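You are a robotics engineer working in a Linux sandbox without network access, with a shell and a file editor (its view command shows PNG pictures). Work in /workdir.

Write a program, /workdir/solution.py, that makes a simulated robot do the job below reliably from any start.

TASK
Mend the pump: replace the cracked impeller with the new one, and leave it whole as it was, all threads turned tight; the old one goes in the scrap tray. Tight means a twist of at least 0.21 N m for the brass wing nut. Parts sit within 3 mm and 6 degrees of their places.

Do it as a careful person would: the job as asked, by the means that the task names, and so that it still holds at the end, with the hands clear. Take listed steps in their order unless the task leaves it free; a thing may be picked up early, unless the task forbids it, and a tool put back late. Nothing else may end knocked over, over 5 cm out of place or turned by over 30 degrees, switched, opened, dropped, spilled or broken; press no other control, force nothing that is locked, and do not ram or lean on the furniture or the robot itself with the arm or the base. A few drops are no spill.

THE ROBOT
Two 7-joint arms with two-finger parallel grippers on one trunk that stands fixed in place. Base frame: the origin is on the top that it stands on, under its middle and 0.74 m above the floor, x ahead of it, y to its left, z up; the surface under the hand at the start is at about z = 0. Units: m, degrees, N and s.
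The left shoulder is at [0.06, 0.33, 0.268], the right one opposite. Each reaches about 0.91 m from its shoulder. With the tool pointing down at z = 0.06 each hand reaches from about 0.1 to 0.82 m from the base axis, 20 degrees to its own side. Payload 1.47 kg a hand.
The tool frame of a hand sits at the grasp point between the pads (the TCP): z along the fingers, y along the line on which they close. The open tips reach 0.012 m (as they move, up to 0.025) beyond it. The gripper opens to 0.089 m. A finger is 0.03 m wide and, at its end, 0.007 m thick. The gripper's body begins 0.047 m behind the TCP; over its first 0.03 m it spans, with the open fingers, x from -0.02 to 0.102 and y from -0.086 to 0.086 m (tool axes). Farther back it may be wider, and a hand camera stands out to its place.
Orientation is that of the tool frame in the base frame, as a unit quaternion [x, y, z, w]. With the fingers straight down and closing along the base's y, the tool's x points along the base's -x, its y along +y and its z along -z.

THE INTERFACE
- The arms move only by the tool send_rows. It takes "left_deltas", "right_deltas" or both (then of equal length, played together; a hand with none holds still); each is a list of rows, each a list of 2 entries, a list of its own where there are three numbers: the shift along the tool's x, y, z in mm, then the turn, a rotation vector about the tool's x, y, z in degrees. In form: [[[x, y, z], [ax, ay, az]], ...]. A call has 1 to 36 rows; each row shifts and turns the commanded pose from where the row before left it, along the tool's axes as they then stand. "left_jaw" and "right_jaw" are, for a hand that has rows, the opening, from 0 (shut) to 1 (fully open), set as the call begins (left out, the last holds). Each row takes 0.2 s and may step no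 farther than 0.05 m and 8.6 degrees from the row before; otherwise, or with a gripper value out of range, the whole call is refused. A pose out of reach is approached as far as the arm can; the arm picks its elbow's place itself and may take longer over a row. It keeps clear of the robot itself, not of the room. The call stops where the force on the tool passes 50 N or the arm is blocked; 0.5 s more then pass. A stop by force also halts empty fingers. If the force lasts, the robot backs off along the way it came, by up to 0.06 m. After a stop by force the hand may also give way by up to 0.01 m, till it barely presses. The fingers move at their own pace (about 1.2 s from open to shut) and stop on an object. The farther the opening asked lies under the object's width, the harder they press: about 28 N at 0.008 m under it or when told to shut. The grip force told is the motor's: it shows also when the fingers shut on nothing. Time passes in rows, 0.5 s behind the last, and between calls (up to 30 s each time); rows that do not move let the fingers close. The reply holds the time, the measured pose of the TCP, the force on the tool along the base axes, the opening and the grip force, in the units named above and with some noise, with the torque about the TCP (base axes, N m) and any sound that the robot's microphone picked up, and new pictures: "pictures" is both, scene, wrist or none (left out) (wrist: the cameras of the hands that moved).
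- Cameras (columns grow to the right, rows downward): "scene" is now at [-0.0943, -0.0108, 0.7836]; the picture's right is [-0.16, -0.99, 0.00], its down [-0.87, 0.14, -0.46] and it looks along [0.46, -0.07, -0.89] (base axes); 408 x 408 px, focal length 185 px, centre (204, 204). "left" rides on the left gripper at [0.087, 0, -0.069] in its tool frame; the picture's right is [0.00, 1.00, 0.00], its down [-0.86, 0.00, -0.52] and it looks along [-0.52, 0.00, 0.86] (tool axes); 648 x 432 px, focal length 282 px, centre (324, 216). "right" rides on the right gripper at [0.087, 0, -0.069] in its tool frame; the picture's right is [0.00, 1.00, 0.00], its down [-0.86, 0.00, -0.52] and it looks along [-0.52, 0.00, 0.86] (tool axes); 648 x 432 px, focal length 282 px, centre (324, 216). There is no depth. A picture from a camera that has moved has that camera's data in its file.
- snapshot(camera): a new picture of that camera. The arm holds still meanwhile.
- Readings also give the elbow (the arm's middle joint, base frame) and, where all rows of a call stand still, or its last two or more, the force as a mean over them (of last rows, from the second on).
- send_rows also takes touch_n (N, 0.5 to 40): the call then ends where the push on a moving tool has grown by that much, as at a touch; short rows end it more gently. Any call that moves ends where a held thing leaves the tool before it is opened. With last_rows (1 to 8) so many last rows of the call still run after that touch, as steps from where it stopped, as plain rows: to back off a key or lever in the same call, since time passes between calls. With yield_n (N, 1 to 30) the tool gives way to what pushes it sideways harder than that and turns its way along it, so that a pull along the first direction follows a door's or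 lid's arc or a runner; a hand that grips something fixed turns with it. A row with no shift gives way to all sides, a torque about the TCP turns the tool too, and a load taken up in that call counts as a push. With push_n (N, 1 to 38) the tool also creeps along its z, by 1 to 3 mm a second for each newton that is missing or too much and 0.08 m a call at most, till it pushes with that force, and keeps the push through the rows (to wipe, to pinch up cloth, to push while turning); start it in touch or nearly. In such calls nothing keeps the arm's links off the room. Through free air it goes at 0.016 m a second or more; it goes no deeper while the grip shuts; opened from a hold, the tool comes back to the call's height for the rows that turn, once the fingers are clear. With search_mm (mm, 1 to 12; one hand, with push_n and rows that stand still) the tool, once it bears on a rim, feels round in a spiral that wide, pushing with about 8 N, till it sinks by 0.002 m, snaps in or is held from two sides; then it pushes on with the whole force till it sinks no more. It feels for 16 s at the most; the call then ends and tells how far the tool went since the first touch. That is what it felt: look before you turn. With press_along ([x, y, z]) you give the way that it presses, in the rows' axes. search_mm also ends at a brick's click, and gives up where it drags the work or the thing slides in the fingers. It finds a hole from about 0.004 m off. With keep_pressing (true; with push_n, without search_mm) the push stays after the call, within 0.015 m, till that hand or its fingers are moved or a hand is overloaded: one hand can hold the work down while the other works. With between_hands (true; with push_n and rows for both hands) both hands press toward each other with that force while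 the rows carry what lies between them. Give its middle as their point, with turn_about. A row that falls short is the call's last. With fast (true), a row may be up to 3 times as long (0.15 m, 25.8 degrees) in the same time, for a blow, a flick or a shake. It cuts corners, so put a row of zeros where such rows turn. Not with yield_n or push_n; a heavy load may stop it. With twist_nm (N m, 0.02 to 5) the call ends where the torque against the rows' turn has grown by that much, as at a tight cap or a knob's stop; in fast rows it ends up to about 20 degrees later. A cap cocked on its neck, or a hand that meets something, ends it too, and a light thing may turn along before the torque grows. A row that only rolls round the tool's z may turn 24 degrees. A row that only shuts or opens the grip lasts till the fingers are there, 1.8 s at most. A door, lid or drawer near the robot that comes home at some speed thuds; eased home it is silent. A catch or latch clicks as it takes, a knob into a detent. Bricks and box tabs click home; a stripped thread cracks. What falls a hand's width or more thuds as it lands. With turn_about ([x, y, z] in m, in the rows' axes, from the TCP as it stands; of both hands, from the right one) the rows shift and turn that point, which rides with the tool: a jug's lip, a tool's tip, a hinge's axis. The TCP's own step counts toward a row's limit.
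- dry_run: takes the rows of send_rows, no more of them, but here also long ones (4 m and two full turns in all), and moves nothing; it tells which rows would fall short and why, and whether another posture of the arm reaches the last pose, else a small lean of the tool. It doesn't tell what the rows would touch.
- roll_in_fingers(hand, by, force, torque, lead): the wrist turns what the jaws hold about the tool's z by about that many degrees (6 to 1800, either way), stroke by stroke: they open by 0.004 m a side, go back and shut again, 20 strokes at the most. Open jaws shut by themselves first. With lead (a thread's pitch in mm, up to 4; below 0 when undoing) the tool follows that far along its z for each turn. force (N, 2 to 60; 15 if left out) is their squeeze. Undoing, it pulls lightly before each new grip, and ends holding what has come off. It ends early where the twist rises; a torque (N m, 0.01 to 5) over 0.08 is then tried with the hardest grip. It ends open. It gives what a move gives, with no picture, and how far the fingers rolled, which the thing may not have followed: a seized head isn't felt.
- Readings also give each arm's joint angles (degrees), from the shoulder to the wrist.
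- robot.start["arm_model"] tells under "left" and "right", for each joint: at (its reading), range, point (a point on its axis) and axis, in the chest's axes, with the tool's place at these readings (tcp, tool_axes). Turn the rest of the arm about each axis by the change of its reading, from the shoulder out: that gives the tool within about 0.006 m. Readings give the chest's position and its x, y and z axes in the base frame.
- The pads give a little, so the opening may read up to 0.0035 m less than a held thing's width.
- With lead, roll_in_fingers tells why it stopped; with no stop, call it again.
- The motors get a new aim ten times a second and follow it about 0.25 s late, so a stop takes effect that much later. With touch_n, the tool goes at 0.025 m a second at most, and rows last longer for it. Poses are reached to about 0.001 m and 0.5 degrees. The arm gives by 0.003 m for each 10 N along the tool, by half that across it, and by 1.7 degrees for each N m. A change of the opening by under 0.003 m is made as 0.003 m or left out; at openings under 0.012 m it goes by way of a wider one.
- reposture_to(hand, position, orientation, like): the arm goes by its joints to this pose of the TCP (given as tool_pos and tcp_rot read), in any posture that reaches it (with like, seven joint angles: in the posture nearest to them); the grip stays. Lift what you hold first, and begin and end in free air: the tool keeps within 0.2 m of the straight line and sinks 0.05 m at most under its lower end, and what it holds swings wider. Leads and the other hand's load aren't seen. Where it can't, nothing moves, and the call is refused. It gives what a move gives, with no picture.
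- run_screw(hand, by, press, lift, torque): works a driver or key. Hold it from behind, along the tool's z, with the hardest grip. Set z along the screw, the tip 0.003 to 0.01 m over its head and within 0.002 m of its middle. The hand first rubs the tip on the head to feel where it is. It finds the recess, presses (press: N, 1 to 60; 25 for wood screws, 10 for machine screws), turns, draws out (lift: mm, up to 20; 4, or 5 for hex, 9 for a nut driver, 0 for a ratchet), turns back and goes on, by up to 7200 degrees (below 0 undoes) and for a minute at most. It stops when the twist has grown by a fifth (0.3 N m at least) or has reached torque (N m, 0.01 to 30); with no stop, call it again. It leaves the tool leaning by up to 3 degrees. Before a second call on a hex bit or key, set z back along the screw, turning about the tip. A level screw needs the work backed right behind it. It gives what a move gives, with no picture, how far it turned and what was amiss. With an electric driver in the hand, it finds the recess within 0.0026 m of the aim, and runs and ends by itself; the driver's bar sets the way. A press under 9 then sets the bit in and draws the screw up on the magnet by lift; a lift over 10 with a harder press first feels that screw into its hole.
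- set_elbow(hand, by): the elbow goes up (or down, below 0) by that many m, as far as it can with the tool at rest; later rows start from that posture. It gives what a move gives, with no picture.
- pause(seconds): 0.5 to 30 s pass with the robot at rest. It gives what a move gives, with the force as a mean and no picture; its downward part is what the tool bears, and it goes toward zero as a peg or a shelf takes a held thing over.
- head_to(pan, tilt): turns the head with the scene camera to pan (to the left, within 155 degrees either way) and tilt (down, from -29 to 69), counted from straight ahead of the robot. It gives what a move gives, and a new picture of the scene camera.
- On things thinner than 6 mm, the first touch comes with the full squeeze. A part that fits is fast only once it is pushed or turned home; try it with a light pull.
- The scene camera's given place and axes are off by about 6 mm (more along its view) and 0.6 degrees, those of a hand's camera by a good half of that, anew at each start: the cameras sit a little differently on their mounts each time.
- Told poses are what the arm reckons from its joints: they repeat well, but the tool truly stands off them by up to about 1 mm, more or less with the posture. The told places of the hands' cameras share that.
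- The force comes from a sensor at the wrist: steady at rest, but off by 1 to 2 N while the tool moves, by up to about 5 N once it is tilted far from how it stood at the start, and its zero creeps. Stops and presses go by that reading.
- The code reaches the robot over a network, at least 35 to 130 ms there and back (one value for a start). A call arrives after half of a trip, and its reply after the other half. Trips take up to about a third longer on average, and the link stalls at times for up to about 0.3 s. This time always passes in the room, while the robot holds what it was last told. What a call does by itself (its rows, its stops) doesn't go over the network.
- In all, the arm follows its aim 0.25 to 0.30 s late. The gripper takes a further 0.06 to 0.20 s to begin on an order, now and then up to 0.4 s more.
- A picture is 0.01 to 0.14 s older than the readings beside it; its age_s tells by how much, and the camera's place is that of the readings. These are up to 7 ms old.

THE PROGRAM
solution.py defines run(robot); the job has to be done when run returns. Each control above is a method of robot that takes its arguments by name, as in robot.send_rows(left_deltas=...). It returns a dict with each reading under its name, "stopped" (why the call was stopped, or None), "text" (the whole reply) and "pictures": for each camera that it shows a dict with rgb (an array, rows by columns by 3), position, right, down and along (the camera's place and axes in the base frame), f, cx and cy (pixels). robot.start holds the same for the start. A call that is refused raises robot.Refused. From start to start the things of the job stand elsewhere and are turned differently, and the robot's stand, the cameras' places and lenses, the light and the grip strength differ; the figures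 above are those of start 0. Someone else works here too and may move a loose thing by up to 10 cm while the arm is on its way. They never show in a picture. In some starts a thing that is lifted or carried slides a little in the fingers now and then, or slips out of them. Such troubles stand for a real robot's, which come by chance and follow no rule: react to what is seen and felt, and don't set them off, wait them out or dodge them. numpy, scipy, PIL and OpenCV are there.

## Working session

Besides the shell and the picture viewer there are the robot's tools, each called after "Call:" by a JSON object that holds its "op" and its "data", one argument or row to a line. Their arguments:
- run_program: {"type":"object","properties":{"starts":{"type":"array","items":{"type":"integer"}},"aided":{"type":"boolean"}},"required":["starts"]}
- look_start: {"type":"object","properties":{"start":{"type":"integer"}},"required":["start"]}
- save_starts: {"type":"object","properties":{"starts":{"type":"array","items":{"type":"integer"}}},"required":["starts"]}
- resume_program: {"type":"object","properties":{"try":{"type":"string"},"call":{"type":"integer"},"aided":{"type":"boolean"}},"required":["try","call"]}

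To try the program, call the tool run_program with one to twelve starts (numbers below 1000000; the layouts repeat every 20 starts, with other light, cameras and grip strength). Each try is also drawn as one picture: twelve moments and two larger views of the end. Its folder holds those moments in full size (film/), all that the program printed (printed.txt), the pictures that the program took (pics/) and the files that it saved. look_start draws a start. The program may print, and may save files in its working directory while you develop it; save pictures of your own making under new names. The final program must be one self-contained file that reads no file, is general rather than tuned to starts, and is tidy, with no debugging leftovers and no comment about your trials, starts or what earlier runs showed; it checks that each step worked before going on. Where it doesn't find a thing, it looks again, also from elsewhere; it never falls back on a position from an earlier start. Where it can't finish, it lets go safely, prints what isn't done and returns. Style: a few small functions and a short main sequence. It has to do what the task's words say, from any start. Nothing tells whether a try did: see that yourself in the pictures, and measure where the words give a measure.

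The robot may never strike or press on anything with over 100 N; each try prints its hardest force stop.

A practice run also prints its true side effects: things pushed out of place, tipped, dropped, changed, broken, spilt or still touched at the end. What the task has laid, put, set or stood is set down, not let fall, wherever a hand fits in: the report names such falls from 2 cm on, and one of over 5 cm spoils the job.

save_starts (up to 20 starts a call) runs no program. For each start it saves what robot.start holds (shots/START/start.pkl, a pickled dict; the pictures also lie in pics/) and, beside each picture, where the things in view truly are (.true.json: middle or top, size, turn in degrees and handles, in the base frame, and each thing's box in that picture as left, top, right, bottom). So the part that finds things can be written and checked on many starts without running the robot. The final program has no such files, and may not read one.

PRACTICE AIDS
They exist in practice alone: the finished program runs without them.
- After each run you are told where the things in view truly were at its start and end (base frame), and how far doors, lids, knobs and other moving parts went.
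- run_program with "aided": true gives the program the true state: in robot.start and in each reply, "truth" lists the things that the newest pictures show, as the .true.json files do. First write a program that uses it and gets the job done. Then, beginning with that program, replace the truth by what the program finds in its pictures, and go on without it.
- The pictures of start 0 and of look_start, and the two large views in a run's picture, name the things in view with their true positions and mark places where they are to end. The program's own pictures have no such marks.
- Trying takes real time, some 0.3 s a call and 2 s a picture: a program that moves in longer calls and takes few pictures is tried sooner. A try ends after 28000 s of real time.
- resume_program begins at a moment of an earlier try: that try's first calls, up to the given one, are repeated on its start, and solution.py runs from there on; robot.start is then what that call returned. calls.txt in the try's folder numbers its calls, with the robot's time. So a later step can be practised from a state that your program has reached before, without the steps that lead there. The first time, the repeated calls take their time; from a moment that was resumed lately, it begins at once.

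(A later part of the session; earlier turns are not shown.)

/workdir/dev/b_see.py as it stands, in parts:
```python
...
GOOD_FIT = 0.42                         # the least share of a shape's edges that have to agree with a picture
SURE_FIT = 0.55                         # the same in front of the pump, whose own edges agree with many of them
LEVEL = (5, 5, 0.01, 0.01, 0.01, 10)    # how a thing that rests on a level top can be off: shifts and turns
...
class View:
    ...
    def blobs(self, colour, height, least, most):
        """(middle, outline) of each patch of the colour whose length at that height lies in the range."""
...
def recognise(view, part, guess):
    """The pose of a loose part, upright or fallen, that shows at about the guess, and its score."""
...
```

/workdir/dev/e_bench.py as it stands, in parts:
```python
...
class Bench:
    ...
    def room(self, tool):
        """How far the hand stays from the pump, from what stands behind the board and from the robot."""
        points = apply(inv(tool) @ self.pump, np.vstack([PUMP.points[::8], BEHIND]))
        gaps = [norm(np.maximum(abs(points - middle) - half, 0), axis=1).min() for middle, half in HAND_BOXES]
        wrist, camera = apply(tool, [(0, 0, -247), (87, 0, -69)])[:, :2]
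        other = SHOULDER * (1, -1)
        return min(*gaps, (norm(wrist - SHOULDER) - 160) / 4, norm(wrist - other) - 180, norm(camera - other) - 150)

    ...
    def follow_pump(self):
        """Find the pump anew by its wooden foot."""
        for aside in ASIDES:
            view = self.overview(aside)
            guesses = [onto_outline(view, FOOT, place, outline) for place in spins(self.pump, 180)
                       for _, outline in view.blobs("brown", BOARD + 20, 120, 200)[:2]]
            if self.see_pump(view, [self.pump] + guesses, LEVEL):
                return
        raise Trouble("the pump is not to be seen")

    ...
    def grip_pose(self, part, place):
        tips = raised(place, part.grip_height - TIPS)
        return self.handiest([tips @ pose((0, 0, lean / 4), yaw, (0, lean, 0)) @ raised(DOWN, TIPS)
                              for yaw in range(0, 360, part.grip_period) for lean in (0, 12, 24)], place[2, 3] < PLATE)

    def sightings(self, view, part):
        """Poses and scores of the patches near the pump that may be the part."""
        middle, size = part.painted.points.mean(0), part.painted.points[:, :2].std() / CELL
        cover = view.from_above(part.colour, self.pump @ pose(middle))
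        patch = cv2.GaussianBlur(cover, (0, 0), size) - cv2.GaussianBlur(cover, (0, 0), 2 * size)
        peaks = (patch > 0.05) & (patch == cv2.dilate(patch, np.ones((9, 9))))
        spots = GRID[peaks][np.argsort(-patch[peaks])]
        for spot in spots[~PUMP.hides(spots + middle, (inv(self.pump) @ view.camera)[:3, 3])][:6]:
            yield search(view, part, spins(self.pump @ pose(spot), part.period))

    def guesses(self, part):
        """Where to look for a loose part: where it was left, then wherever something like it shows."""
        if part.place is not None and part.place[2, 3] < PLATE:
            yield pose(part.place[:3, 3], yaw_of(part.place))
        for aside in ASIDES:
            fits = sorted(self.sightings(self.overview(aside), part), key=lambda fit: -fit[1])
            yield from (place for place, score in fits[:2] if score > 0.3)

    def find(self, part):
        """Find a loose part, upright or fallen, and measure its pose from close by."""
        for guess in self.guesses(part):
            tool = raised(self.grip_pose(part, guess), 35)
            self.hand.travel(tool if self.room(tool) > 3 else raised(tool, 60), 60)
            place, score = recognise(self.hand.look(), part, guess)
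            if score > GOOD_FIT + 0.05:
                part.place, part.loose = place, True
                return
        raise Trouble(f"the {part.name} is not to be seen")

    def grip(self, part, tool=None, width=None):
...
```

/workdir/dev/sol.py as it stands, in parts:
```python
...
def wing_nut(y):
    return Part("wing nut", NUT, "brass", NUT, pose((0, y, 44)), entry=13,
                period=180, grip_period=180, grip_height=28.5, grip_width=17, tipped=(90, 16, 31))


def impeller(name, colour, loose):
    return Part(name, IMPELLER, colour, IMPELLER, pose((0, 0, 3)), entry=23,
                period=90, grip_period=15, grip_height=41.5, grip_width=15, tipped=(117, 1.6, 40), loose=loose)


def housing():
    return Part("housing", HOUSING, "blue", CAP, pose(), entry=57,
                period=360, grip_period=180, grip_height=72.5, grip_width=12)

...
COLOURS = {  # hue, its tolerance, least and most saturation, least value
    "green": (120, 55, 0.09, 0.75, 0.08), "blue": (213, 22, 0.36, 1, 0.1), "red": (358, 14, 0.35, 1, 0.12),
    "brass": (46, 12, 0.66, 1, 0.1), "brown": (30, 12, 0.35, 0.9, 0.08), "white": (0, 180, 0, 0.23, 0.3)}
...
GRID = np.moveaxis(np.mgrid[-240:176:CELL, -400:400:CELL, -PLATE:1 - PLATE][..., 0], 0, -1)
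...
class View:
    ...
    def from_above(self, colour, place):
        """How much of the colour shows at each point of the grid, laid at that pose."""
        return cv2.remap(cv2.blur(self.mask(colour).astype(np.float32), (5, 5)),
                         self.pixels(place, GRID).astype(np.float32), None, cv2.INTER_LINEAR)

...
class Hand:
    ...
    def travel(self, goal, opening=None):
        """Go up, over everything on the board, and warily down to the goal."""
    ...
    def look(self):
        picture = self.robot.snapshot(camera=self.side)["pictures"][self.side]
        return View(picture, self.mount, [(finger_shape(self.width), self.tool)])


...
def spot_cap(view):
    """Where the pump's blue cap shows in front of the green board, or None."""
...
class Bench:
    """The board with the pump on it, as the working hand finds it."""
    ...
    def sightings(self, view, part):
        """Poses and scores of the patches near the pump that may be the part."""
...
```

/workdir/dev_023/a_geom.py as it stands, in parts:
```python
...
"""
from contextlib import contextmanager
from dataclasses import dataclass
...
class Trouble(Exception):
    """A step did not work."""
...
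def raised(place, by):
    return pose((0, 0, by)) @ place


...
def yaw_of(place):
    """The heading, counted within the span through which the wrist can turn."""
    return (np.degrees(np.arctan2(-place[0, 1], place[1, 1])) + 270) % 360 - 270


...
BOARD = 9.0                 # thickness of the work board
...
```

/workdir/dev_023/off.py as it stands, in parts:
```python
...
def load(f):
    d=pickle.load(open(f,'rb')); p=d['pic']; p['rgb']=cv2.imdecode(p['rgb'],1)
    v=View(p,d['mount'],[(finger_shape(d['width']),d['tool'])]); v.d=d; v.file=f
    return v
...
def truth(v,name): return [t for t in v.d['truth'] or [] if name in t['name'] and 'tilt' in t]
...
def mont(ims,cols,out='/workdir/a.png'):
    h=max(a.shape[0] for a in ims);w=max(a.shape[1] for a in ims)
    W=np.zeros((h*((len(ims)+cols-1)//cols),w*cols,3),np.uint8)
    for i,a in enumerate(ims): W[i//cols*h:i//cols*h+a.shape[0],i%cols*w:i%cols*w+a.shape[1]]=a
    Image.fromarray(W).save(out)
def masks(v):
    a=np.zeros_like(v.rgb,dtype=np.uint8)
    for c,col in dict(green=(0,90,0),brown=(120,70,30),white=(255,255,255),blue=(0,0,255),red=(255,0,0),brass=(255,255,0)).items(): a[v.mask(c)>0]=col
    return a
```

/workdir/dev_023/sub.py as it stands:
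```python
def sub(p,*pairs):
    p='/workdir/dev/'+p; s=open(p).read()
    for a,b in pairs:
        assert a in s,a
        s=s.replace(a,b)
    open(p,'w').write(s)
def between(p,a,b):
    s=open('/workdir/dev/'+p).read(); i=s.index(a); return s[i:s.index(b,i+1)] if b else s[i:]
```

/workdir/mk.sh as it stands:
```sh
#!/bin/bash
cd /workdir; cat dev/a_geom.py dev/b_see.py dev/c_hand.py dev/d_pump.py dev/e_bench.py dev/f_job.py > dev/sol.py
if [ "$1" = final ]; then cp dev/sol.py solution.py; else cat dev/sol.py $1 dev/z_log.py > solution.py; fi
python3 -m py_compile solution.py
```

View /workdir/a.png

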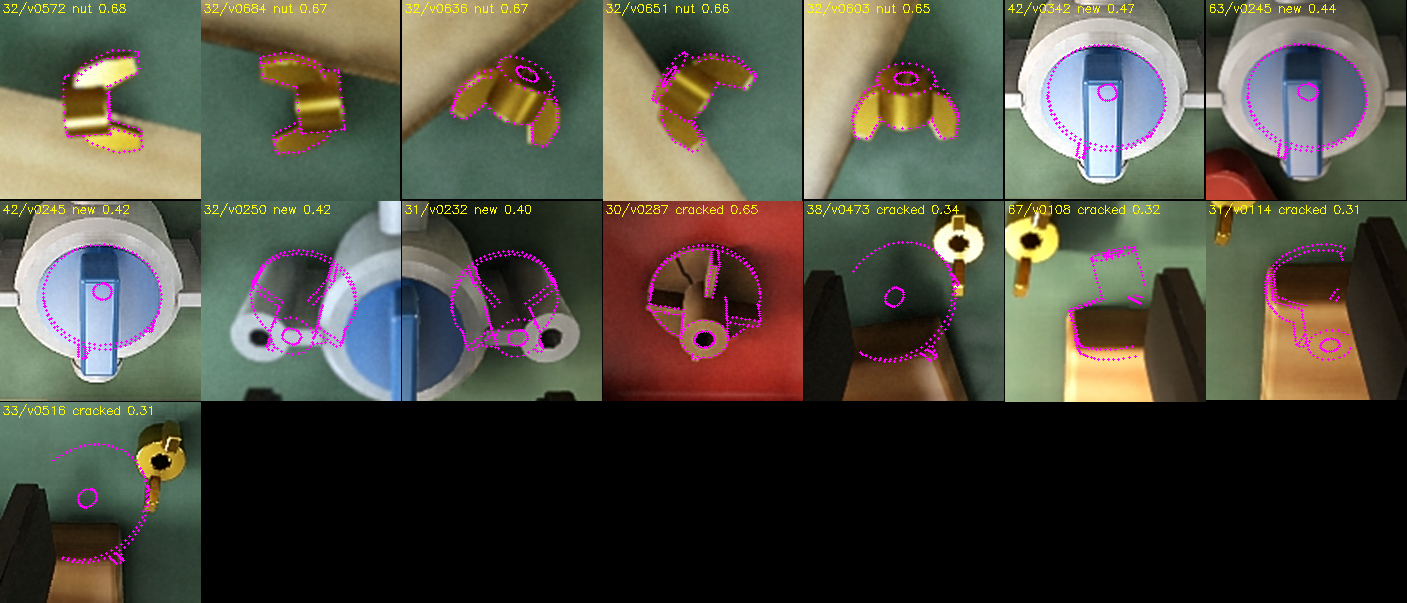

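```bash
cd /workdir && python3 - <<'E'
import pickle
R=pickle.load(open('r1.pk','rb'))+pickle.load(open('r2.pk','rb'))
print([(r[0][-12:-4],round(r[3],2)) for r in sorted(R,key=lambda r:-r[3]) if r[1]=='nut' and not r[5]][:20])
E
cat > e1.py <<'E'
import sys; sys.path.insert(0,'dev')
from sub import *
sub('e_bench.py',
(between('e_bench.py','''            tool = raised(self.grip_pose(part, guess), 35)''','''        raise Trouble(f"the {part.name} is not to be seen")'''),
'''            tool = raised(self.grip_pose(part, guess), 35)
            with suppress(Trouble):
                self.hand.travel(tool if self.room(tool) > 3 else raised(tool, 60), 60)
                place, score = recognise(self.hand.look(), part, guess)
                if score > LOOSE_FIT:
                    part.place, part.loose = place, True
                    return
'''),
('''                       for _, outline in view.blobs("brown", BOARD + 20, 120, 200)[:2]]''',
 '''                       for middle, outline in view.blobs("brown", BOARD + 20, 120, 200)
                       if norm(middle - self.pump[:2, 3]) < 150]'''),
('fits[:2] if score > 0.3','fits[:3] if score > 0.25'))
sub('a_geom.py',('import contextmanager','import contextmanager, suppress'))
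sub('b_see.py',(between('b_see.py','SURE_FIT = ','LEVEL = '),'''LOOSE_FIT = 0.5                         # the same for a loose part, which may lie in any way
SURE_FIT = 0.55                         # the same in front of the pump, whose own edges agree with many of them
'''))
E
python3 e1.py && ./mk.sh && cat > t12.py <<'E'
import sys; sys.path.insert(0,'/workdir/dev')
from off import *
out=[]
for r in sorted(glob.glob('runs/01[5-9]*')+glob.glob('runs/023*')):
    fs=[f for f in sorted(glob.glob(r+'/v*.pkl'))[:9]]
    e=[]
    for f in fs:
        v=load(f)
        if v.d['tool'][2,3]>265 and abs(yaw_of(v.d['tool']))<5 and truth(v,'housing'):
            p=spot_cap(v); e.append('None' if p is None else '%.0f'%norm(p-np.array(truth(v,'housing')[0]['centre'][:2])*1000))
    out.append(r[-2:]+':'+','.join(e))
print(*out)
E
(python3 t12.py & python3 t4.py 023 017_start3[02] 018_start3[46] 018_start4[04]; wait)
```

```text
[('32/v0572', np.float64(0.68)), ('32/v0684', np.float64(0.67)), ('32/v0636', np.float64(0.67)), ('32/v0651', np.float64(0.66)), ('32/v0603', np.float64(0.65)), ('32/v0593', np.float64(0.65)), ('32/v0630', np.float64(0.64)), ('32/v0624', np.float64(0.64)), ('32/v0578', np.float64(0.64)), ('32/v0663', np.float64(0.63)), ('32/v0690', np.float64(0.62)), ('32/v0566', np.float64(0.62)), ('32/v0609', np.float64(0.61)), ('32/v0678', np.float64(0.6)), ('32/v0657', np.float64(0.58)), ('32/v0442', np.float64(0.56)), ('30/v0239', np.float64(0.05)), ('30/v0287', np.float64(0.05)), ('31/v0232', np.float64(0.05)), ('31/v0282', np.float64(0.05))]
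21:50,50 27:1 28:6,1 29:5,4 30:1,4 31:2,5 32:1,4,4 33:4,3 34:2,4 35:2,4 36:5,4 37:4,3 38:3,4 40:1,2 41:2,5 42:2,4 43:5,4 44:6,4 45:4,4 59:2,3 40: 60:7,2 63:4,4,4 64:6,4 65:3,4 66:4,2 67:3,None
30 nut 0.72 z0/7 f0.60 | new 0.76 z0/5 f0.48 | cra 0.79 z0/1 f0.31 | hou 0.75 z1/2 f0.00 | 1.3
32 nut 0.62 z0/5 f0.60 | new 0.61 z0/5 f0.21 | cra 0.00 z0/0 f0.30 | hou 0.00 z0/0 f0.00 | 1.4
34 nut 0.81 z0/7 f0.61 | new 0.75 z0/5 f0.41 | cra 0.81 z0/1 f0.28 | hou 0.81 z0/2 f0.00 | 1.5
36 nut 0.58 z0/7 f0.60 | new 0.65 z1/5 f0.42 | cra 0.60 z0/1 f0.31 | hou 0.67 z0/2 f0.00 | 1.6
40 nut 0.81 z0/7 f0.61 | new 0.79 z0/5 f0.47 | cra 0.80 z0/1 f0.32 | hou 0.78 z0/2 f0.00 | 1.6
44 nut 0.80 z0/7 f0.65 | new 0.76 z0/5 f0.48 | cra 0.00 z0/0 f0.31 | hou 0.00 z0/0 f0.00 | 1.4
60 nut 0.81 z1/7 f0.59 | new 0.82 z0/5 f0.34 | cra 0.82 z0/1 f0.39 | hou 0.80 z0/2 f0.00 | 1.6
63 nut 0.71 z0/6 f0.55 | new 0.72 z0/5 f0.29 | cra 0.70 z0/1 f0.20 | hou 0.70 z0/2 f0.00 | 1.5
64 nut 0.68 z1/7 f0.59 | new 0.76 z0/5 f0.39 | cra 0.75 z0/1 f0.36 | hou 0.72 z0/2 f0.00 | 1.5
65 nut 0.73 z1/7 f0.63 | new 0.68 z0/5 f0.43 | cra 0.76 z0/1 f0.22 | hou 0.72 z0/2 f0.00 | 1.5
66 nut 0.80 z0/6 f0.64 | new 0.80 z0/5 f0.40 | cra 0.79 z0/1 f0.33 | hou 0.80 z0/2 f0.00 | 1.5
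67 nut 0.69 z0/7 f0.60 | new 0.58 z0/5 f0.42 | cra 0.67 z0/1 f0.32 | hou 0.59 z0/2 f0.00 | 1.7
```

```bash
cd /workdir && cat > t13.py <<'E'
import sys; sys.path.insert(0,'/workdir/dev')
from off import *
P={'nut':wing_nut(0),'new':impeller('new','white',1),'cracked':impeller('c','brown',1),'housing':housing()}
ims=[]
def add(v): ims.extend([cv2.resize(a,None,fx=.62,fy=.62,interpolation=cv2.INTER_AREA) for a in (v.rgb.astype(np.uint8),masks(v))])
for f in sorted(glob.glob('runs/023_start67/v*.pkl'))[:9]:
    v=load(f)
    if v.d['tool'][2,3]>265 and spot_cap(v) is None: add(v); print(f,[ (m.round()) for m,o in v.blobs('blue',127,15,75)],[ (m.round()) for m,o in v.blobs('green',9,250,900)])
for r,k in (('017_start30','housing'),('018_start36','new'),('023_start64','nut')):
    n=0
    for f in sorted(glob.glob('runs/'+r+'/v*.pkl'))[:45]:
        d=pickle.load(open(f,'rb'))
        if d['by']!='overview' or n>4: continue
        v=load(f); b=Bench.__new__(Bench); b.pump=d['pump']; n+=1
        S=list(b.sightings(v,P[k]))
        for t in [np.array(t['centre'][:2])*1000 for t in truth(v,k) if t['centre'][2]<0.045]:
            if not any(norm(p[:2,3]-t)<10 and s>0 for p,s in S): add(v); print(f,t)
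mont(ims,4)
E
python3 t13.py
```

```text
runs/023_start67/v0019.pkl [array([294., -24.]), array([ 422., -128.]), array([482., -14.])] []
runs/017_start30/v0279.pkl [445.  30.]
runs/018_start36/v0276.pkl [ 320. -297.]
runs/023_start64/v0286.pkl [420.  59.]
```

View /workdir/a.png

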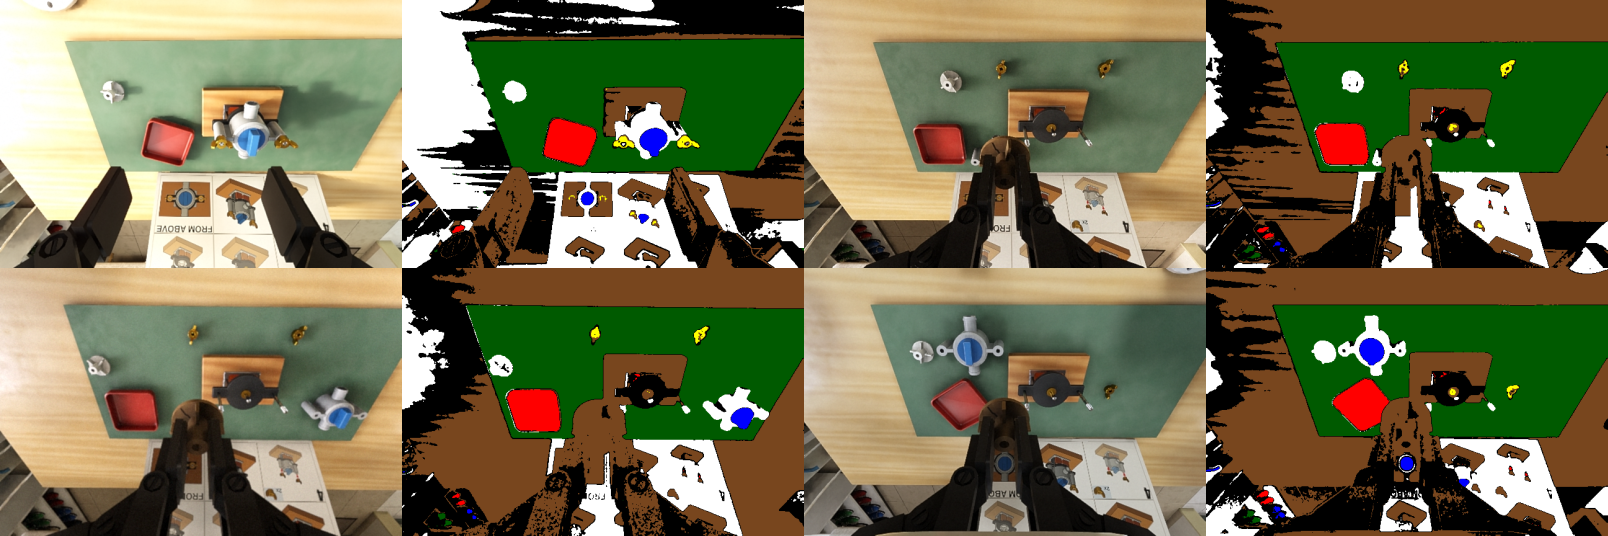

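```bash
cd /workdir && cat > t14.py <<'E'
import sys; sys.path.insert(0,'/workdir/dev')
from off import *
import sol
V=[]
for r in sorted(glob.glob('runs/01[78]*')+glob.glob('runs/023*')):
    for f in sorted(glob.glob(r+'/v*.pkl'))[:12]:
        d=pickle.load(open(f,'rb'))
        if d['by']=='overview': V.append(load(f)); break
for g in ((120,55,.09,.75,.08),(115,40,.09,.75,.08),(115,35,.1,.75,.08)):
    COLOURS['green']=g; o=[]
    for v in V:
        m=v.from_above('green',v.d['pump'])>.5
        X=GRID[...,0]-20; Y=GRID[...,1]
        o.append('%s:%d/%d'%(v.file[-12:-10],100*m[(abs(X)<140)&(abs(Y)<280)].mean(),m[(abs(X)>160)|(abs(Y)>330)].sum()))
    print(g,*o)
E
python3 t14.py
```

```text
(120, 55, 0.09, 0.75, 0.08) 28:74/0 29:73/0 30:74/0 31:74/0 32:73/0 33:73/0 34:73/0 35:73/0 36:73/0 37:73/0 38:73/0 40:73/0 41:73/0 42:78/0 43:73/0 44:73/0 45:73/0 59:75/0 60:73/0 63:73/0 64:73/0 65:73/0 66:73/0 67:73/356
(115, 40, 0.09, 0.75, 0.08) 28:73/0 29:73/0 30:73/0 31:74/0 32:73/0 33:73/0 34:72/0 35:73/0 36:73/0 37:72/0 38:72/0 40:73/0 41:73/0 42:78/0 43:72/0 44:72/0 45:72/0 59:75/0 60:73/0 63:72/0 64:72/0 65:72/0 66:73/0 67:73/0
(115, 35, 0.1, 0.75, 0.08) 28:73/0 29:72/0 30:73/0 31:74/0 32:73/0 33:73/0 34:71/0 35:73/0 36:73/0 37:72/0 38:72/0 40:73/0 41:72/0 42:78/0 43:72/0 44:72/0 45:72/0 59:75/0 60:73/0 63:72/0 64:72/0 65:72/0 66:73/0 67:72/0
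```

```bash
cd /workdir && cat > e1.py <<'E'
import sys; sys.path.insert(0,'dev')
from sub import *
sub('b_see.py',('(120, 55, 0.09','(116, 38, 0.09'))
sub('e_bench.py',('[:3, 3])][:6]:','[:3, 3])][:10]:'))
E
python3 e1.py && ./mk.sh
```

```text
(no output)
```

Call:
{"op": "run_program", "data": {
  "starts": [63,68,69,70,71,72,73,74,75,76,77,78],
  "aided": true
}}

```text
start 63: the program ran to its end; ended at 926 s after 586 calls; force stops 0; side effects: none; picture: runs/024_start63/film.png
truly, at the start (base frame, m): new impeller middle [0.224, -0.148, 0.023], turned -56.0 degrees; pump housing middle [0.295, 0.08, 0.106], turned -90.0 degrees; scrap tray top [0.344, -0.117, 0.013], turned 112.0 degrees; drain pump leaflet middle [0.574, 0.088, 0.133], turned -90.0 degrees; pump motor middle [0.295, 0.08, 0.071], turned -90.0 degrees; scrap tray middle [0.344, -0.117, 0.02], turned 112.0 degrees; green work board middle [0.315, 0.08, 0.005], turned -90.0 degrees
truly, at the end (base frame, m): pump housing middle [0.295, 0.081, 0.106], turned -90.0 degrees; brass wing nut middle [0.296, 0.127, 0.129], turned -29.0 degrees; brass wing nut middle [0.295, 0.033, 0.129], turned -25.0 degrees; cracked impeller middle [0.342, -0.115, 0.027], turned -90.0 degrees; scrap tray top [0.345, -0.117, 0.013], turned 112.0 degrees; pump motor middle [0.296, 0.08, 0.071], turned -90.0 degrees; green work board middle [0.316, 0.08, 0.005], turned -90.0 degrees; scrap tray middle [0.345, -0.117, 0.02], turned 112.0 degrees; yellow t-shirt middle [0.274, 0.614, 0.032], its own corners (two of the hem, then the upper outer ends) [[0.185, 0.606, 0.002], [0.259, 0.619, 0.001], [0.318, 0.516, 0.001], [0.215, 0.69, 0.001]], the middle of its top edge [0.361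, 0.591, 0.002], 22% lying open; drain pump leaflet middle [0.574, 0.088, 0.133], turned -90.0 degrees
The pump is mended and the cracked impeller is in the scrap tray.

start 68: the program ran to its end; ended at 1017 s after 608 calls; force stops 0; side effects: none; picture: runs/024_start68/film.png
truly, at the start (base frame, m): new impeller middle [0.179, -0.023, 0.023], turned -26.0 degrees; pump housing middle [0.295, 0.18, 0.106], turned -90.0 degrees; brass wing nut middle [0.295, 0.227, 0.129], turned -90.0 degrees; brass wing nut middle [0.295, 0.133, 0.129], turned -90.0 degrees; scrap tray top [0.34, -0.043, 0.013], turned -106.0 degrees; drain pump leaflet middle [0.571, 0.161, 0.133], turned -91.0 degrees; scrap tray middle [0.34, -0.043, 0.02], turned -106.0 degrees; pump motor middle [0.295, 0.18, 0.071], turned -90.0 degrees; green work board middle [0.315, 0.18, 0.005], turned -90.0 degrees
truly, at the end (base frame, m): pump housing middle [0.297, 0.18, 0.106], turned -90.0 degrees; brass wing nut middle [0.296, 0.227, 0.129], turned -24.0 degrees; brass wing nut middle [0.296, 0.133, 0.129], turned -28.0 degrees; cracked impeller middle [0.338, -0.042, 0.027], turned -90.0 degrees; scrap tray top [0.341, -0.043, 0.013], turned -106.0 degrees; pump motor middle [0.296, 0.18, 0.071], turned -90.0 degrees; green work board middle [0.316, 0.18, 0.005], turned -90.0 degrees; scrap tray middle [0.341, -0.043, 0.02], turned -106.0 degrees; drain pump leaflet middle [0.571, 0.161, 0.133], turned -91.0 degrees; yellow t-shirt middle [0.274, 0.714, 0.032], its own corners (two of the hem, then the upper outer ends) [[0.185, 0.706, 0.002], [0.259, 0.719, 0.001], [0.318, 0.616, 0.001], [0.215, 0.79, 0.001]], the middle of its top edge [0.361, 0.691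, 0.002], 22% lying open
The pump is mended and the cracked impeller is in the scrap tray.

start 69: the program ran to its end; ended at 970 s after 592 calls; force stops 0; side effects: none; picture: runs/024_start69/film.png
truly, at the start (base frame, m): new impeller middle [0.236, -0.061, 0.023], turned 70.0 degrees; pump housing middle [0.345, 0.13, 0.106], turned -90.0 degrees; brass wing nut middle [0.345, 0.177, 0.129], turned -90.0 degrees; brass wing nut middle [0.345, 0.083, 0.129], turned -90.0 degrees; scrap tray top [0.382, -0.043, 0.013], turned -127.0 degrees; pump motor middle [0.345, 0.13, 0.071], turned -90.0 degrees; green work board middle [0.365, 0.13, 0.005], turned -90.0 degrees; drain pump leaflet middle [0.615, 0.13, 0.133], turned -90.0 degrees; scrap tray middle [0.382, -0.043, 0.02], turned -127.0 degrees
truly, at the end (base frame, m): new impeller middle [0.347, 0.132, 0.092], turned -1.0 degrees; pump housing middle [0.347, 0.132, 0.106], turned -91.0 degrees; brass wing nut middle [0.347, 0.179, 0.129], turned -26.0 degrees; brass wing nut middle [0.346, 0.085, 0.129], turned -29.0 degrees; cracked impeller middle [0.38, -0.041, 0.027], turned -80.0 degrees; scrap tray top [0.383, -0.042, 0.013], turned -128.0 degrees; pump motor middle [0.347, 0.132, 0.071], turned -91.0 degrees; green work board middle [0.366, 0.131, 0.005], turned -90.0 degrees; scrap tray middle [0.383, -0.042, 0.02], turned -128.0 degrees; drain pump leaflet middle [0.615, 0.13, 0.133], turned -90.0 degrees; yellow t-shirt middle [0.324, 0.664, 0.032], its own corners (two of the hem, then the upper outer ends) [[0.235, 0.656, 0.002], [0.309, 0.669, 0.001], [0.368, 0.566, 0.001], [0.265, 0.74, 0.001]], the middle of its top edge [0.411, 0.641, 0.002], 22%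 lying open
The pump is mended and the cracked impeller is in the scrap tray.

start 70: the program ran to its end; ended at 979 s after 616 calls; force stops 0; side effects: none; picture: runs/024_start70/film.png
truly, at the start (base frame, m): new impeller middle [0.281, -0.054, 0.023], turned -61.0 degrees; pump housing middle [0.345, 0.13, 0.106], turned -90.0 degrees; brass wing nut middle [0.345, 0.177, 0.129], turned -90.0 degrees; brass wing nut middle [0.345, 0.083, 0.129], turned -90.0 degrees; scrap tray top [0.42, -0.095, 0.013], turned -90.0 degrees; scrap tray middle [0.42, -0.095, 0.02], turned -90.0 degrees; pump motor middle [0.345, 0.13, 0.071], turned -90.0 degrees; drain pump leaflet middle [0.615, 0.13, 0.133], turned -90.0 degrees; green work board middle [0.365, 0.13, 0.005], turned -90.0 degrees; yellow t-shirt middle [0.324, 0.664, 0.032], its own corners (two of the hem, then the upper outer ends) [[0.235, 0.656, 0.002], [0.309, 0.669, 0.001], [0.368, 0.566, 0.001], [0.265, 0.74, 0.001]], the middle of its top edge [0.411, 0.641, 0.002], 22% lying open
truly, at the end (base frame, m): pump housing middle [0.348, 0.13, 0.106], turned -90.0 degrees; brass wing nut middle [0.348, 0.177, 0.129], turned -41.0 degrees; brass wing nut middle [0.347, 0.083, 0.129], turned -28.0 degrees; cracked impeller middle [0.418, -0.094, 0.027], turned -90.0 degrees; scrap tray top [0.421, -0.095, 0.013], turned -90.0 degrees; pump motor middle [0.347, 0.13, 0.071], turned -90.0 degrees; green work board middle [0.366, 0.13, 0.005], turned -90.0 degrees; scrap tray middle [0.421, -0.095, 0.02], turned -90.0 degrees; drain pump leaflet middle [0.615, 0.13, 0.133], turned -90.0 degrees; yellow t-shirt middle [0.324, 0.664, 0.032], its own corners (two of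 the hem, then the upper outer ends) [[0.235, 0.656, 0.002], [0.309, 0.669, 0.001], [0.368, 0.566, 0.001], [0.265, 0.74, 0.001]], the middle of its top edge [0.411, 0.641, 0.002], 22% lying open
The pump is mended and the cracked impeller is in the scrap tray.

start 71: the program ran to its end; ended at 988 s after 613 calls; force stops 0; side effects: none; picture: runs/024_start71/film.png
truly, at the start (base frame, m): new impeller middle [0.253, -0.155, 0.023], turned -1.0 degrees; pump housing middle [0.345, 0.13, 0.106], turned -90.0 degrees; brass wing nut middle [0.345, 0.177, 0.129], turned -90.0 degrees; brass wing nut middle [0.345, 0.083, 0.129], turned -90.0 degrees; scrap tray top [0.42, -0.095, 0.013], turned -90.0 degrees; pump motor middle [0.345, 0.13, 0.071], turned -90.0 degrees; scrap tray middle [0.42, -0.095, 0.02], turned -90.0 degrees; green work board middle [0.365, 0.13, 0.005], turned -90.0 degrees; drain pump leaflet middle [0.621, 0.125, 0.133], turned -88.0 degrees
truly, at the end (base frame, m): pump housing middle [0.346, 0.13, 0.106], turned -91.0 degrees; brass wing nut middle [0.346, 0.083, 0.129], turned -24.0 degrees; brass wing nut middle [0.347, 0.177, 0.129], turned -27.0 degrees; cracked impeller middle [0.419, -0.094, 0.027], turned -89.0 degrees; scrap tray top [0.421, -0.095, 0.013], turned -90.0 degrees; pump motor middle [0.346, 0.13, 0.071], turned -91.0 degrees; green work board middle [0.366, 0.13, 0.005], turned -90.0 degrees; scrap tray middle [0.421, -0.095, 0.02], turned -90.0 degrees; drain pump leaflet middle [0.621, 0.125, 0.133], turned -88.0 degrees; yellow t-shirt middle [0.324, 0.664, 0.032], its own corners (two of the hem, then the upper outer ends) [[0.235, 0.656, 0.002], [0.309, 0.669, 0.001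], [0.368, 0.566, 0.001], [0.265, 0.74, 0.001]], the middle of its top edge [0.411, 0.641, 0.002], 22% lying open
The pump is mended and the cracked impeller is in the scrap tray.

start 72: the program ran to its end; ended at 961 s after 596 calls; force stops 0; side effects: none; picture: runs/024_start72/film.png
truly, at the start (base frame, m): new impeller middle [0.28, -0.143, 0.023], turned 179.0 degrees; pump housing middle [0.345, 0.13, 0.106], turned -90.0 degrees; brass wing nut middle [0.345, 0.177, 0.129], turned -90.0 degrees; brass wing nut middle [0.345, 0.083, 0.129], turned -90.0 degrees; scrap tray top [0.42, -0.095, 0.013], turned -90.0 degrees; scrap tray middle [0.42, -0.095, 0.02], turned -90.0 degrees; pump motor middle [0.345, 0.13, 0.071], turned -90.0 degrees; drain pump leaflet middle [0.615, 0.13, 0.133], turned -90.0 degrees; green work board middle [0.365, 0.13, 0.005], turned -90.0 degrees
truly, at the end (base frame, m): new impeller middle [0.346, 0.131, 0.092], turned -179.0 degrees; pump housing middle [0.346, 0.131, 0.106], turned -91.0 degrees; brass wing nut middle [0.347, 0.178, 0.129], turned -30.0 degrees; brass wing nut middle [0.346, 0.084, 0.129], turned -17.0 degrees; cracked impeller middle [0.419, -0.095, 0.027], turned -91.0 degrees; scrap tray top [0.421, -0.095, 0.013], turned -90.0 degrees; pump motor middle [0.346, 0.131, 0.071], turned -90.0 degrees; green work board middle [0.366, 0.13, 0.005], turned -90.0 degrees; scrap tray middle [0.421, -0.095, 0.02], turned -90.0 degrees; drain pump leaflet middle [0.615, 0.13, 0.133], turned -90.0 degrees; yellow t-shirt middle [0.324, 0.664, 0.032], its own corners (two of the hem, then the upper outer ends) [[0.235, 0.656, 0.002], [0.309, 0.669, 0.001], [0.368, 0.566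, 0.001], [0.265, 0.74, 0.001]], the middle of its top edge [0.411, 0.641, 0.002], 22% lying open
The pump is mended and the cracked impeller is in the scrap tray.

start 73: the program ran to its end; ended at 1236 s after 776 calls; force stops 0; side effects: none; picture: runs/024_start73/film.png
truly, at the start (base frame, m): new impeller middle [0.32, -0.146, 0.023], turned -12.0 degrees; pump housing middle [0.345, 0.13, 0.106], turned -90.0 degrees; brass wing nut middle [0.345, 0.177, 0.129], turned -90.0 degrees; brass wing nut middle [0.345, 0.083, 0.129], turned -90.0 degrees; scrap tray top [0.404, -0.046, 0.013], turned 91.0 degrees; scrap tray middle [0.404, -0.046, 0.02], turned 91.0 degrees; drain pump leaflet middle [0.615, 0.13, 0.133], turned -90.0 degrees; pump motor middle [0.345, 0.13, 0.071], turned -90.0 degrees; green work board middle [0.365, 0.13, 0.005], turned -90.0 degrees
truly, at the end (base frame, m): new impeller middle [0.346, 0.13, 0.092], turned -92.0 degrees; pump housing middle [0.346, 0.13, 0.106], turned -90.0 degrees; brass wing nut middle [0.346, 0.177, 0.129], turned -25.0 degrees; brass wing nut middle [0.346, 0.083, 0.129], turned -26.0 degrees; cracked impeller middle [0.401, -0.047, 0.027], turned -89.0 degrees; scrap tray top [0.404, -0.046, 0.013], turned 91.0 degrees; pump motor middle [0.346, 0.13, 0.071], turned -90.0 degrees; green work board middle [0.366, 0.13, 0.005], turned -90.0 degrees; scrap tray middle [0.404, -0.046, 0.02], turned 91.0 degrees; yellow t-shirt middle [0.324, 0.664, 0.032], its own corners (two of the hem, then the upper outer ends) [[0.235, 0.656, 0.002], [0.309, 0.669, 0.001], [0.368, 0.566, 0.001], [0.265, 0.74, 0.001]], the middle of its top edge [0.411, 0.641, 0.002], 22% lying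 open; drain pump leaflet middle [0.619, 0.13, 0.133], turned -89.0 degrees
Setback: the new impeller is not home
Setback: the new impeller is not to be seen
Setback: the new impeller is not to be seen
The pump is mended and the cracked impeller is in the scrap tray.

start 74: the program ran to its end; ended at 632 s after 376 calls; force stops 0; side effects: none; picture: runs/024_start74/film.png
truly, at the start (base frame, m): new impeller middle [0.27, -0.177, 0.023], turned -156.0 degrees; pump housing middle [0.345, 0.08, 0.106], turned -90.0 degrees; brass wing nut middle [0.345, 0.127, 0.129], turned -90.0 degrees; brass wing nut middle [0.345, 0.033, 0.129], turned -90.0 degrees; scrap tray top [0.4, -0.087, 0.013], turned 28.0 degrees; pump motor middle [0.345, 0.08, 0.071], turned -90.0 degrees; green work board middle [0.365, 0.08, 0.005], turned -90.0 degrees; scrap tray middle [0.4, -0.087, 0.02], turned 28.0 degrees; drain pump leaflet middle [0.615, 0.08, 0.133], turned -90.0 degrees
truly, at the end (base frame, m): new impeller middle [0.27, -0.177, 0.023], turned -156.0 degrees; pump housing middle [0.162, 0.185, 0.031], turned -56.0 degrees; brass wing nut middle [0.298, -0.052, 0.02], turned -16.0 degrees; brass wing nut middle [0.257, -0.012, 0.02], turned -16.0 degrees; cracked impeller middle [0.345, 0.08, 0.092], turned -90.0 degrees; scrap tray top [0.4, -0.087, 0.013], turned 28.0 degrees; scrap tray middle [0.4, -0.087, 0.02], turned 28.0 degrees; pump motor middle [0.345, 0.08, 0.071], turned -90.0 degrees; yellow t-shirt middle [0.324, 0.614, 0.032], its own corners (two of the hem, then the upper outer ends) [[0.235, 0.606, 0.002], [0.309, 0.619, 0.001], [0.368, 0.516, 0.001], [0.265, 0.69, 0.001]], the middle of its top edge [0.411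, 0.591, 0.002], 22% lying open; green work board middle [0.365, 0.08, 0.005], turned -90.0 degrees
Setback: the housing slipped out of the fingers
Setback: the housing is not to be seen
Setback: the housing is not to be seen
Setback: the housing is not to be seen
Setback: the housing is not to be seen
Setback: the housing is not to be seen
Setback: the housing is not to be seen
Not done: lift off the housing; put the cracked impeller in the tray; fit the new impeller; put the housing back; tighten the right wing nut; tighten the left wing nut; take the hand clear

start 75: the program ran to its end; ended at 948 s after 602 calls; force stops 0; side effects: none; picture: runs/024_start75/film.png
truly, at the start (base frame, m): new impeller middle [0.308, -0.037, 0.023], turned -29.0 degrees; pump housing middle [0.345, 0.13, 0.106], turned -90.0 degrees; brass wing nut middle [0.345, 0.177, 0.129], turned -90.0 degrees; brass wing nut middle [0.345, 0.083, 0.129], turned -90.0 degrees; scrap tray top [0.42, -0.095, 0.013], turned -90.0 degrees; pump motor middle [0.345, 0.13, 0.071], turned -90.0 degrees; scrap tray middle [0.42, -0.095, 0.02], turned -90.0 degrees; green work board middle [0.365, 0.13, 0.005], turned -90.0 degrees; drain pump leaflet middle [0.628, 0.104, 0.133], turned -90.0 degrees
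truly, at the end (base frame, m): new impeller middle [0.346, 0.131, 0.092], turned -90.0 degrees; pump housing middle [0.346, 0.132, 0.106], turned -90.0 degrees; brass wing nut middle [0.347, 0.178, 0.129], turned -27.0 degrees; brass wing nut middle [0.346, 0.084, 0.129], turned -25.0 degrees; cracked impeller middle [0.419, -0.093, 0.027], turned -90.0 degrees; scrap tray top [0.421, -0.095, 0.013], turned -90.0 degrees; pump motor middle [0.346, 0.131, 0.071], turned -90.0 degrees; green work board middle [0.366, 0.13, 0.005], turned -90.0 degrees; scrap tray middle [0.421, -0.095, 0.02], turned -90.0 degrees; yellow t-shirt middle [0.324, 0.664, 0.032], its own corners (two of the hem, then the upper outer ends) [[0.235, 0.656, 0.002], [0.309, 0.669, 0.001], [0.368, 0.566, 0.001], [0.265, 0.74, 0.001]], the middle of its top edge [0.411, 0.641, 0.002], 22% lying open; drain pump leaflet middle [0.628, 0.104, 0.133], turned -90.0 degrees
The pump is mended and the cracked impeller is in the scrap tray.

start 76: the program ran to its end; ended at 992 s after 632 calls; force stops 0; side effects: none; picture: runs/024_start76/film.png
truly, at the start (base frame, m): new impeller middle [0.32, -0.297, 0.023], turned -136.0 degrees; pump housing middle [0.345, -0.02, 0.106], turned -90.0 degrees; brass wing nut middle [0.345, 0.027, 0.129], turned -90.0 degrees; brass wing nut middle [0.345, -0.067, 0.129], turned -90.0 degrees; scrap tray top [0.42, -0.245, 0.013], turned -90.0 degrees; pump motor middle [0.345, -0.02, 0.071], turned -90.0 degrees; scrap tray middle [0.42, -0.245, 0.02], turned -90.0 degrees; green work board middle [0.365, -0.02, 0.005], turned -90.0 degrees; drain pump leaflet middle [0.615, -0.02, 0.133], turned -90.0 degrees
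truly, at the end (base frame, m): new impeller middle [0.346, -0.018, 0.092], turned 180.0 degrees; pump housing middle [0.346, -0.017, 0.106], turned -90.0 degrees; brass wing nut middle [0.346, 0.029, 0.129], turned -23.0 degrees; brass wing nut middle [0.346, -0.065, 0.129], turned -34.0 degrees; cracked impeller middle [0.417, -0.244, 0.027], turned -90.0 degrees; scrap tray top [0.421, -0.244, 0.013], turned -90.0 degrees; pump motor middle [0.346, -0.018, 0.071], turned -90.0 degrees; green work board middle [0.366, -0.019, 0.005], turned -90.0 degrees; scrap tray middle [0.421, -0.244, 0.02], turned -90.0 degrees; yellow t-shirt middle [0.324, 0.514, 0.032], its own corners (two of the hem, then the upper outer ends) [[0.235, 0.506, 0.002], [0.309, 0.519, 0.001], [0.368, 0.416, 0.001], [0.265, 0.59, 0.001]], the middle of its top edge [0.411, 0.491, 0.002], 22% lying open; drain pump leaflet middle [0.615, -0.02, 0.133], turned -90.0 degrees
The pump is mended and the cracked impeller is in the scrap tray.

start 77: the program ran to its end; ended at 1031 s after 632 calls; force stops 0; side effects: none; picture: runs/024_start77/film.png
truly, at the start (base frame, m): pump housing middle [0.295, -0.02, 0.106], turned -90.0 degrees; brass wing nut middle [0.295, 0.027, 0.129], turned -90.0 degrees; brass wing nut middle [0.295, -0.067, 0.129], turned -90.0 degrees; scrap tray top [0.332, -0.204, 0.013], turned -86.0 degrees; drain pump leaflet middle [0.571, -0.017, 0.133], turned -89.0 degrees; pump motor middle [0.295, -0.02, 0.071], turned -90.0 degrees; scrap tray middle [0.332, -0.204, 0.02], turned -86.0 degrees; green work board middle [0.315, -0.02, 0.005], turned -90.0 degrees
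truly, at the end (base frame, m): pump housing middle [0.299, -0.02, 0.106], turned -90.0 degrees; brass wing nut middle [0.299, 0.027, 0.129], turned -28.0 degrees; brass wing nut middle [0.298, -0.067, 0.129], turned -27.0 degrees; cracked impeller middle [0.333, -0.205, 0.027], turned -89.0 degrees; scrap tray top [0.333, -0.204, 0.013], turned -86.0 degrees; pump motor middle [0.298, -0.02, 0.071], turned -91.0 degrees; green work board middle [0.316, -0.02, 0.005], turned -90.0 degrees; scrap tray middle [0.333, -0.204, 0.02], turned -86.0 degrees; yellow t-shirt middle [0.274, 0.514, 0.032], its own corners (two of the hem, then the upper outer ends) [[0.185, 0.506, 0.002], [0.259, 0.519, 0.001], [0.318, 0.416, 0.001], [0.215, 0.59, 0.001]], the middle of its top edge [0.361, 0.491, 0.002], 22% lying open; drain pump leaflet middle [0.571, -0.017, 0.133], turned -89.0 degrees
The pump is mended and the cracked impeller is in the scrap tray.

start 78: the program ran to its end; ended at 1035 s after 623 calls; force stops 0; side effects: none; picture: runs/024_start78/film.png
truly, at the start (base frame, m): new impeller middle [0.23, -0.244, 0.023], turned -152.0 degrees; pump housing middle [0.295, -0.02, 0.106], turned -90.0 degrees; brass wing nut middle [0.295, 0.027, 0.129], turned -90.0 degrees; brass wing nut middle [0.295, -0.067, 0.129], turned -90.0 degrees; scrap tray top [0.346, -0.211, 0.013], turned -165.0 degrees; scrap tray middle [0.346, -0.211, 0.02], turned -165.0 degrees; pump motor middle [0.295, -0.02, 0.071], turned -90.0 degrees; green work board middle [0.315, -0.02, 0.005], turned -90.0 degrees; drain pump leaflet middle [0.57, -0.043, 0.133], turned -91.0 degrees
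truly, at the end (base frame, m): new impeller middle [0.295, -0.021, 0.092], turned 179.0 degrees; pump housing middle [0.295, -0.02, 0.106], turned -91.0 degrees; brass wing nut middle [0.295, 0.026, 0.129], turned -29.0 degrees; brass wing nut middle [0.294, -0.068, 0.129], turned -33.0 degrees; cracked impeller middle [0.343, -0.21, 0.027], turned -90.0 degrees; scrap tray top [0.346, -0.211, 0.013], turned -165.0 degrees; pump motor middle [0.295, -0.021, 0.071], turned -90.0 degrees; green work board middle [0.315, -0.02, 0.005], turned -90.0 degrees; scrap tray middle [0.346, -0.211, 0.02], turned -165.0 degrees; yellow t-shirt middle [0.274, 0.514, 0.032], its own corners (two of the hem, then the upper outer ends) [[0.185, 0.506, 0.002], [0.259, 0.519, 0.001], [0.318, 0.416, 0.001], [0.215, 0.59, 0.001]], the middle of its top edge [0.361, 0.491, 0.002], 22% lying open; drain pump leaflet middle [0.57, -0.043, 0.133], turned -91.0 degrees
Setback: the housing has shifted in the fingers
The pump is mended and the cracked impeller is in the scrap tray.
```

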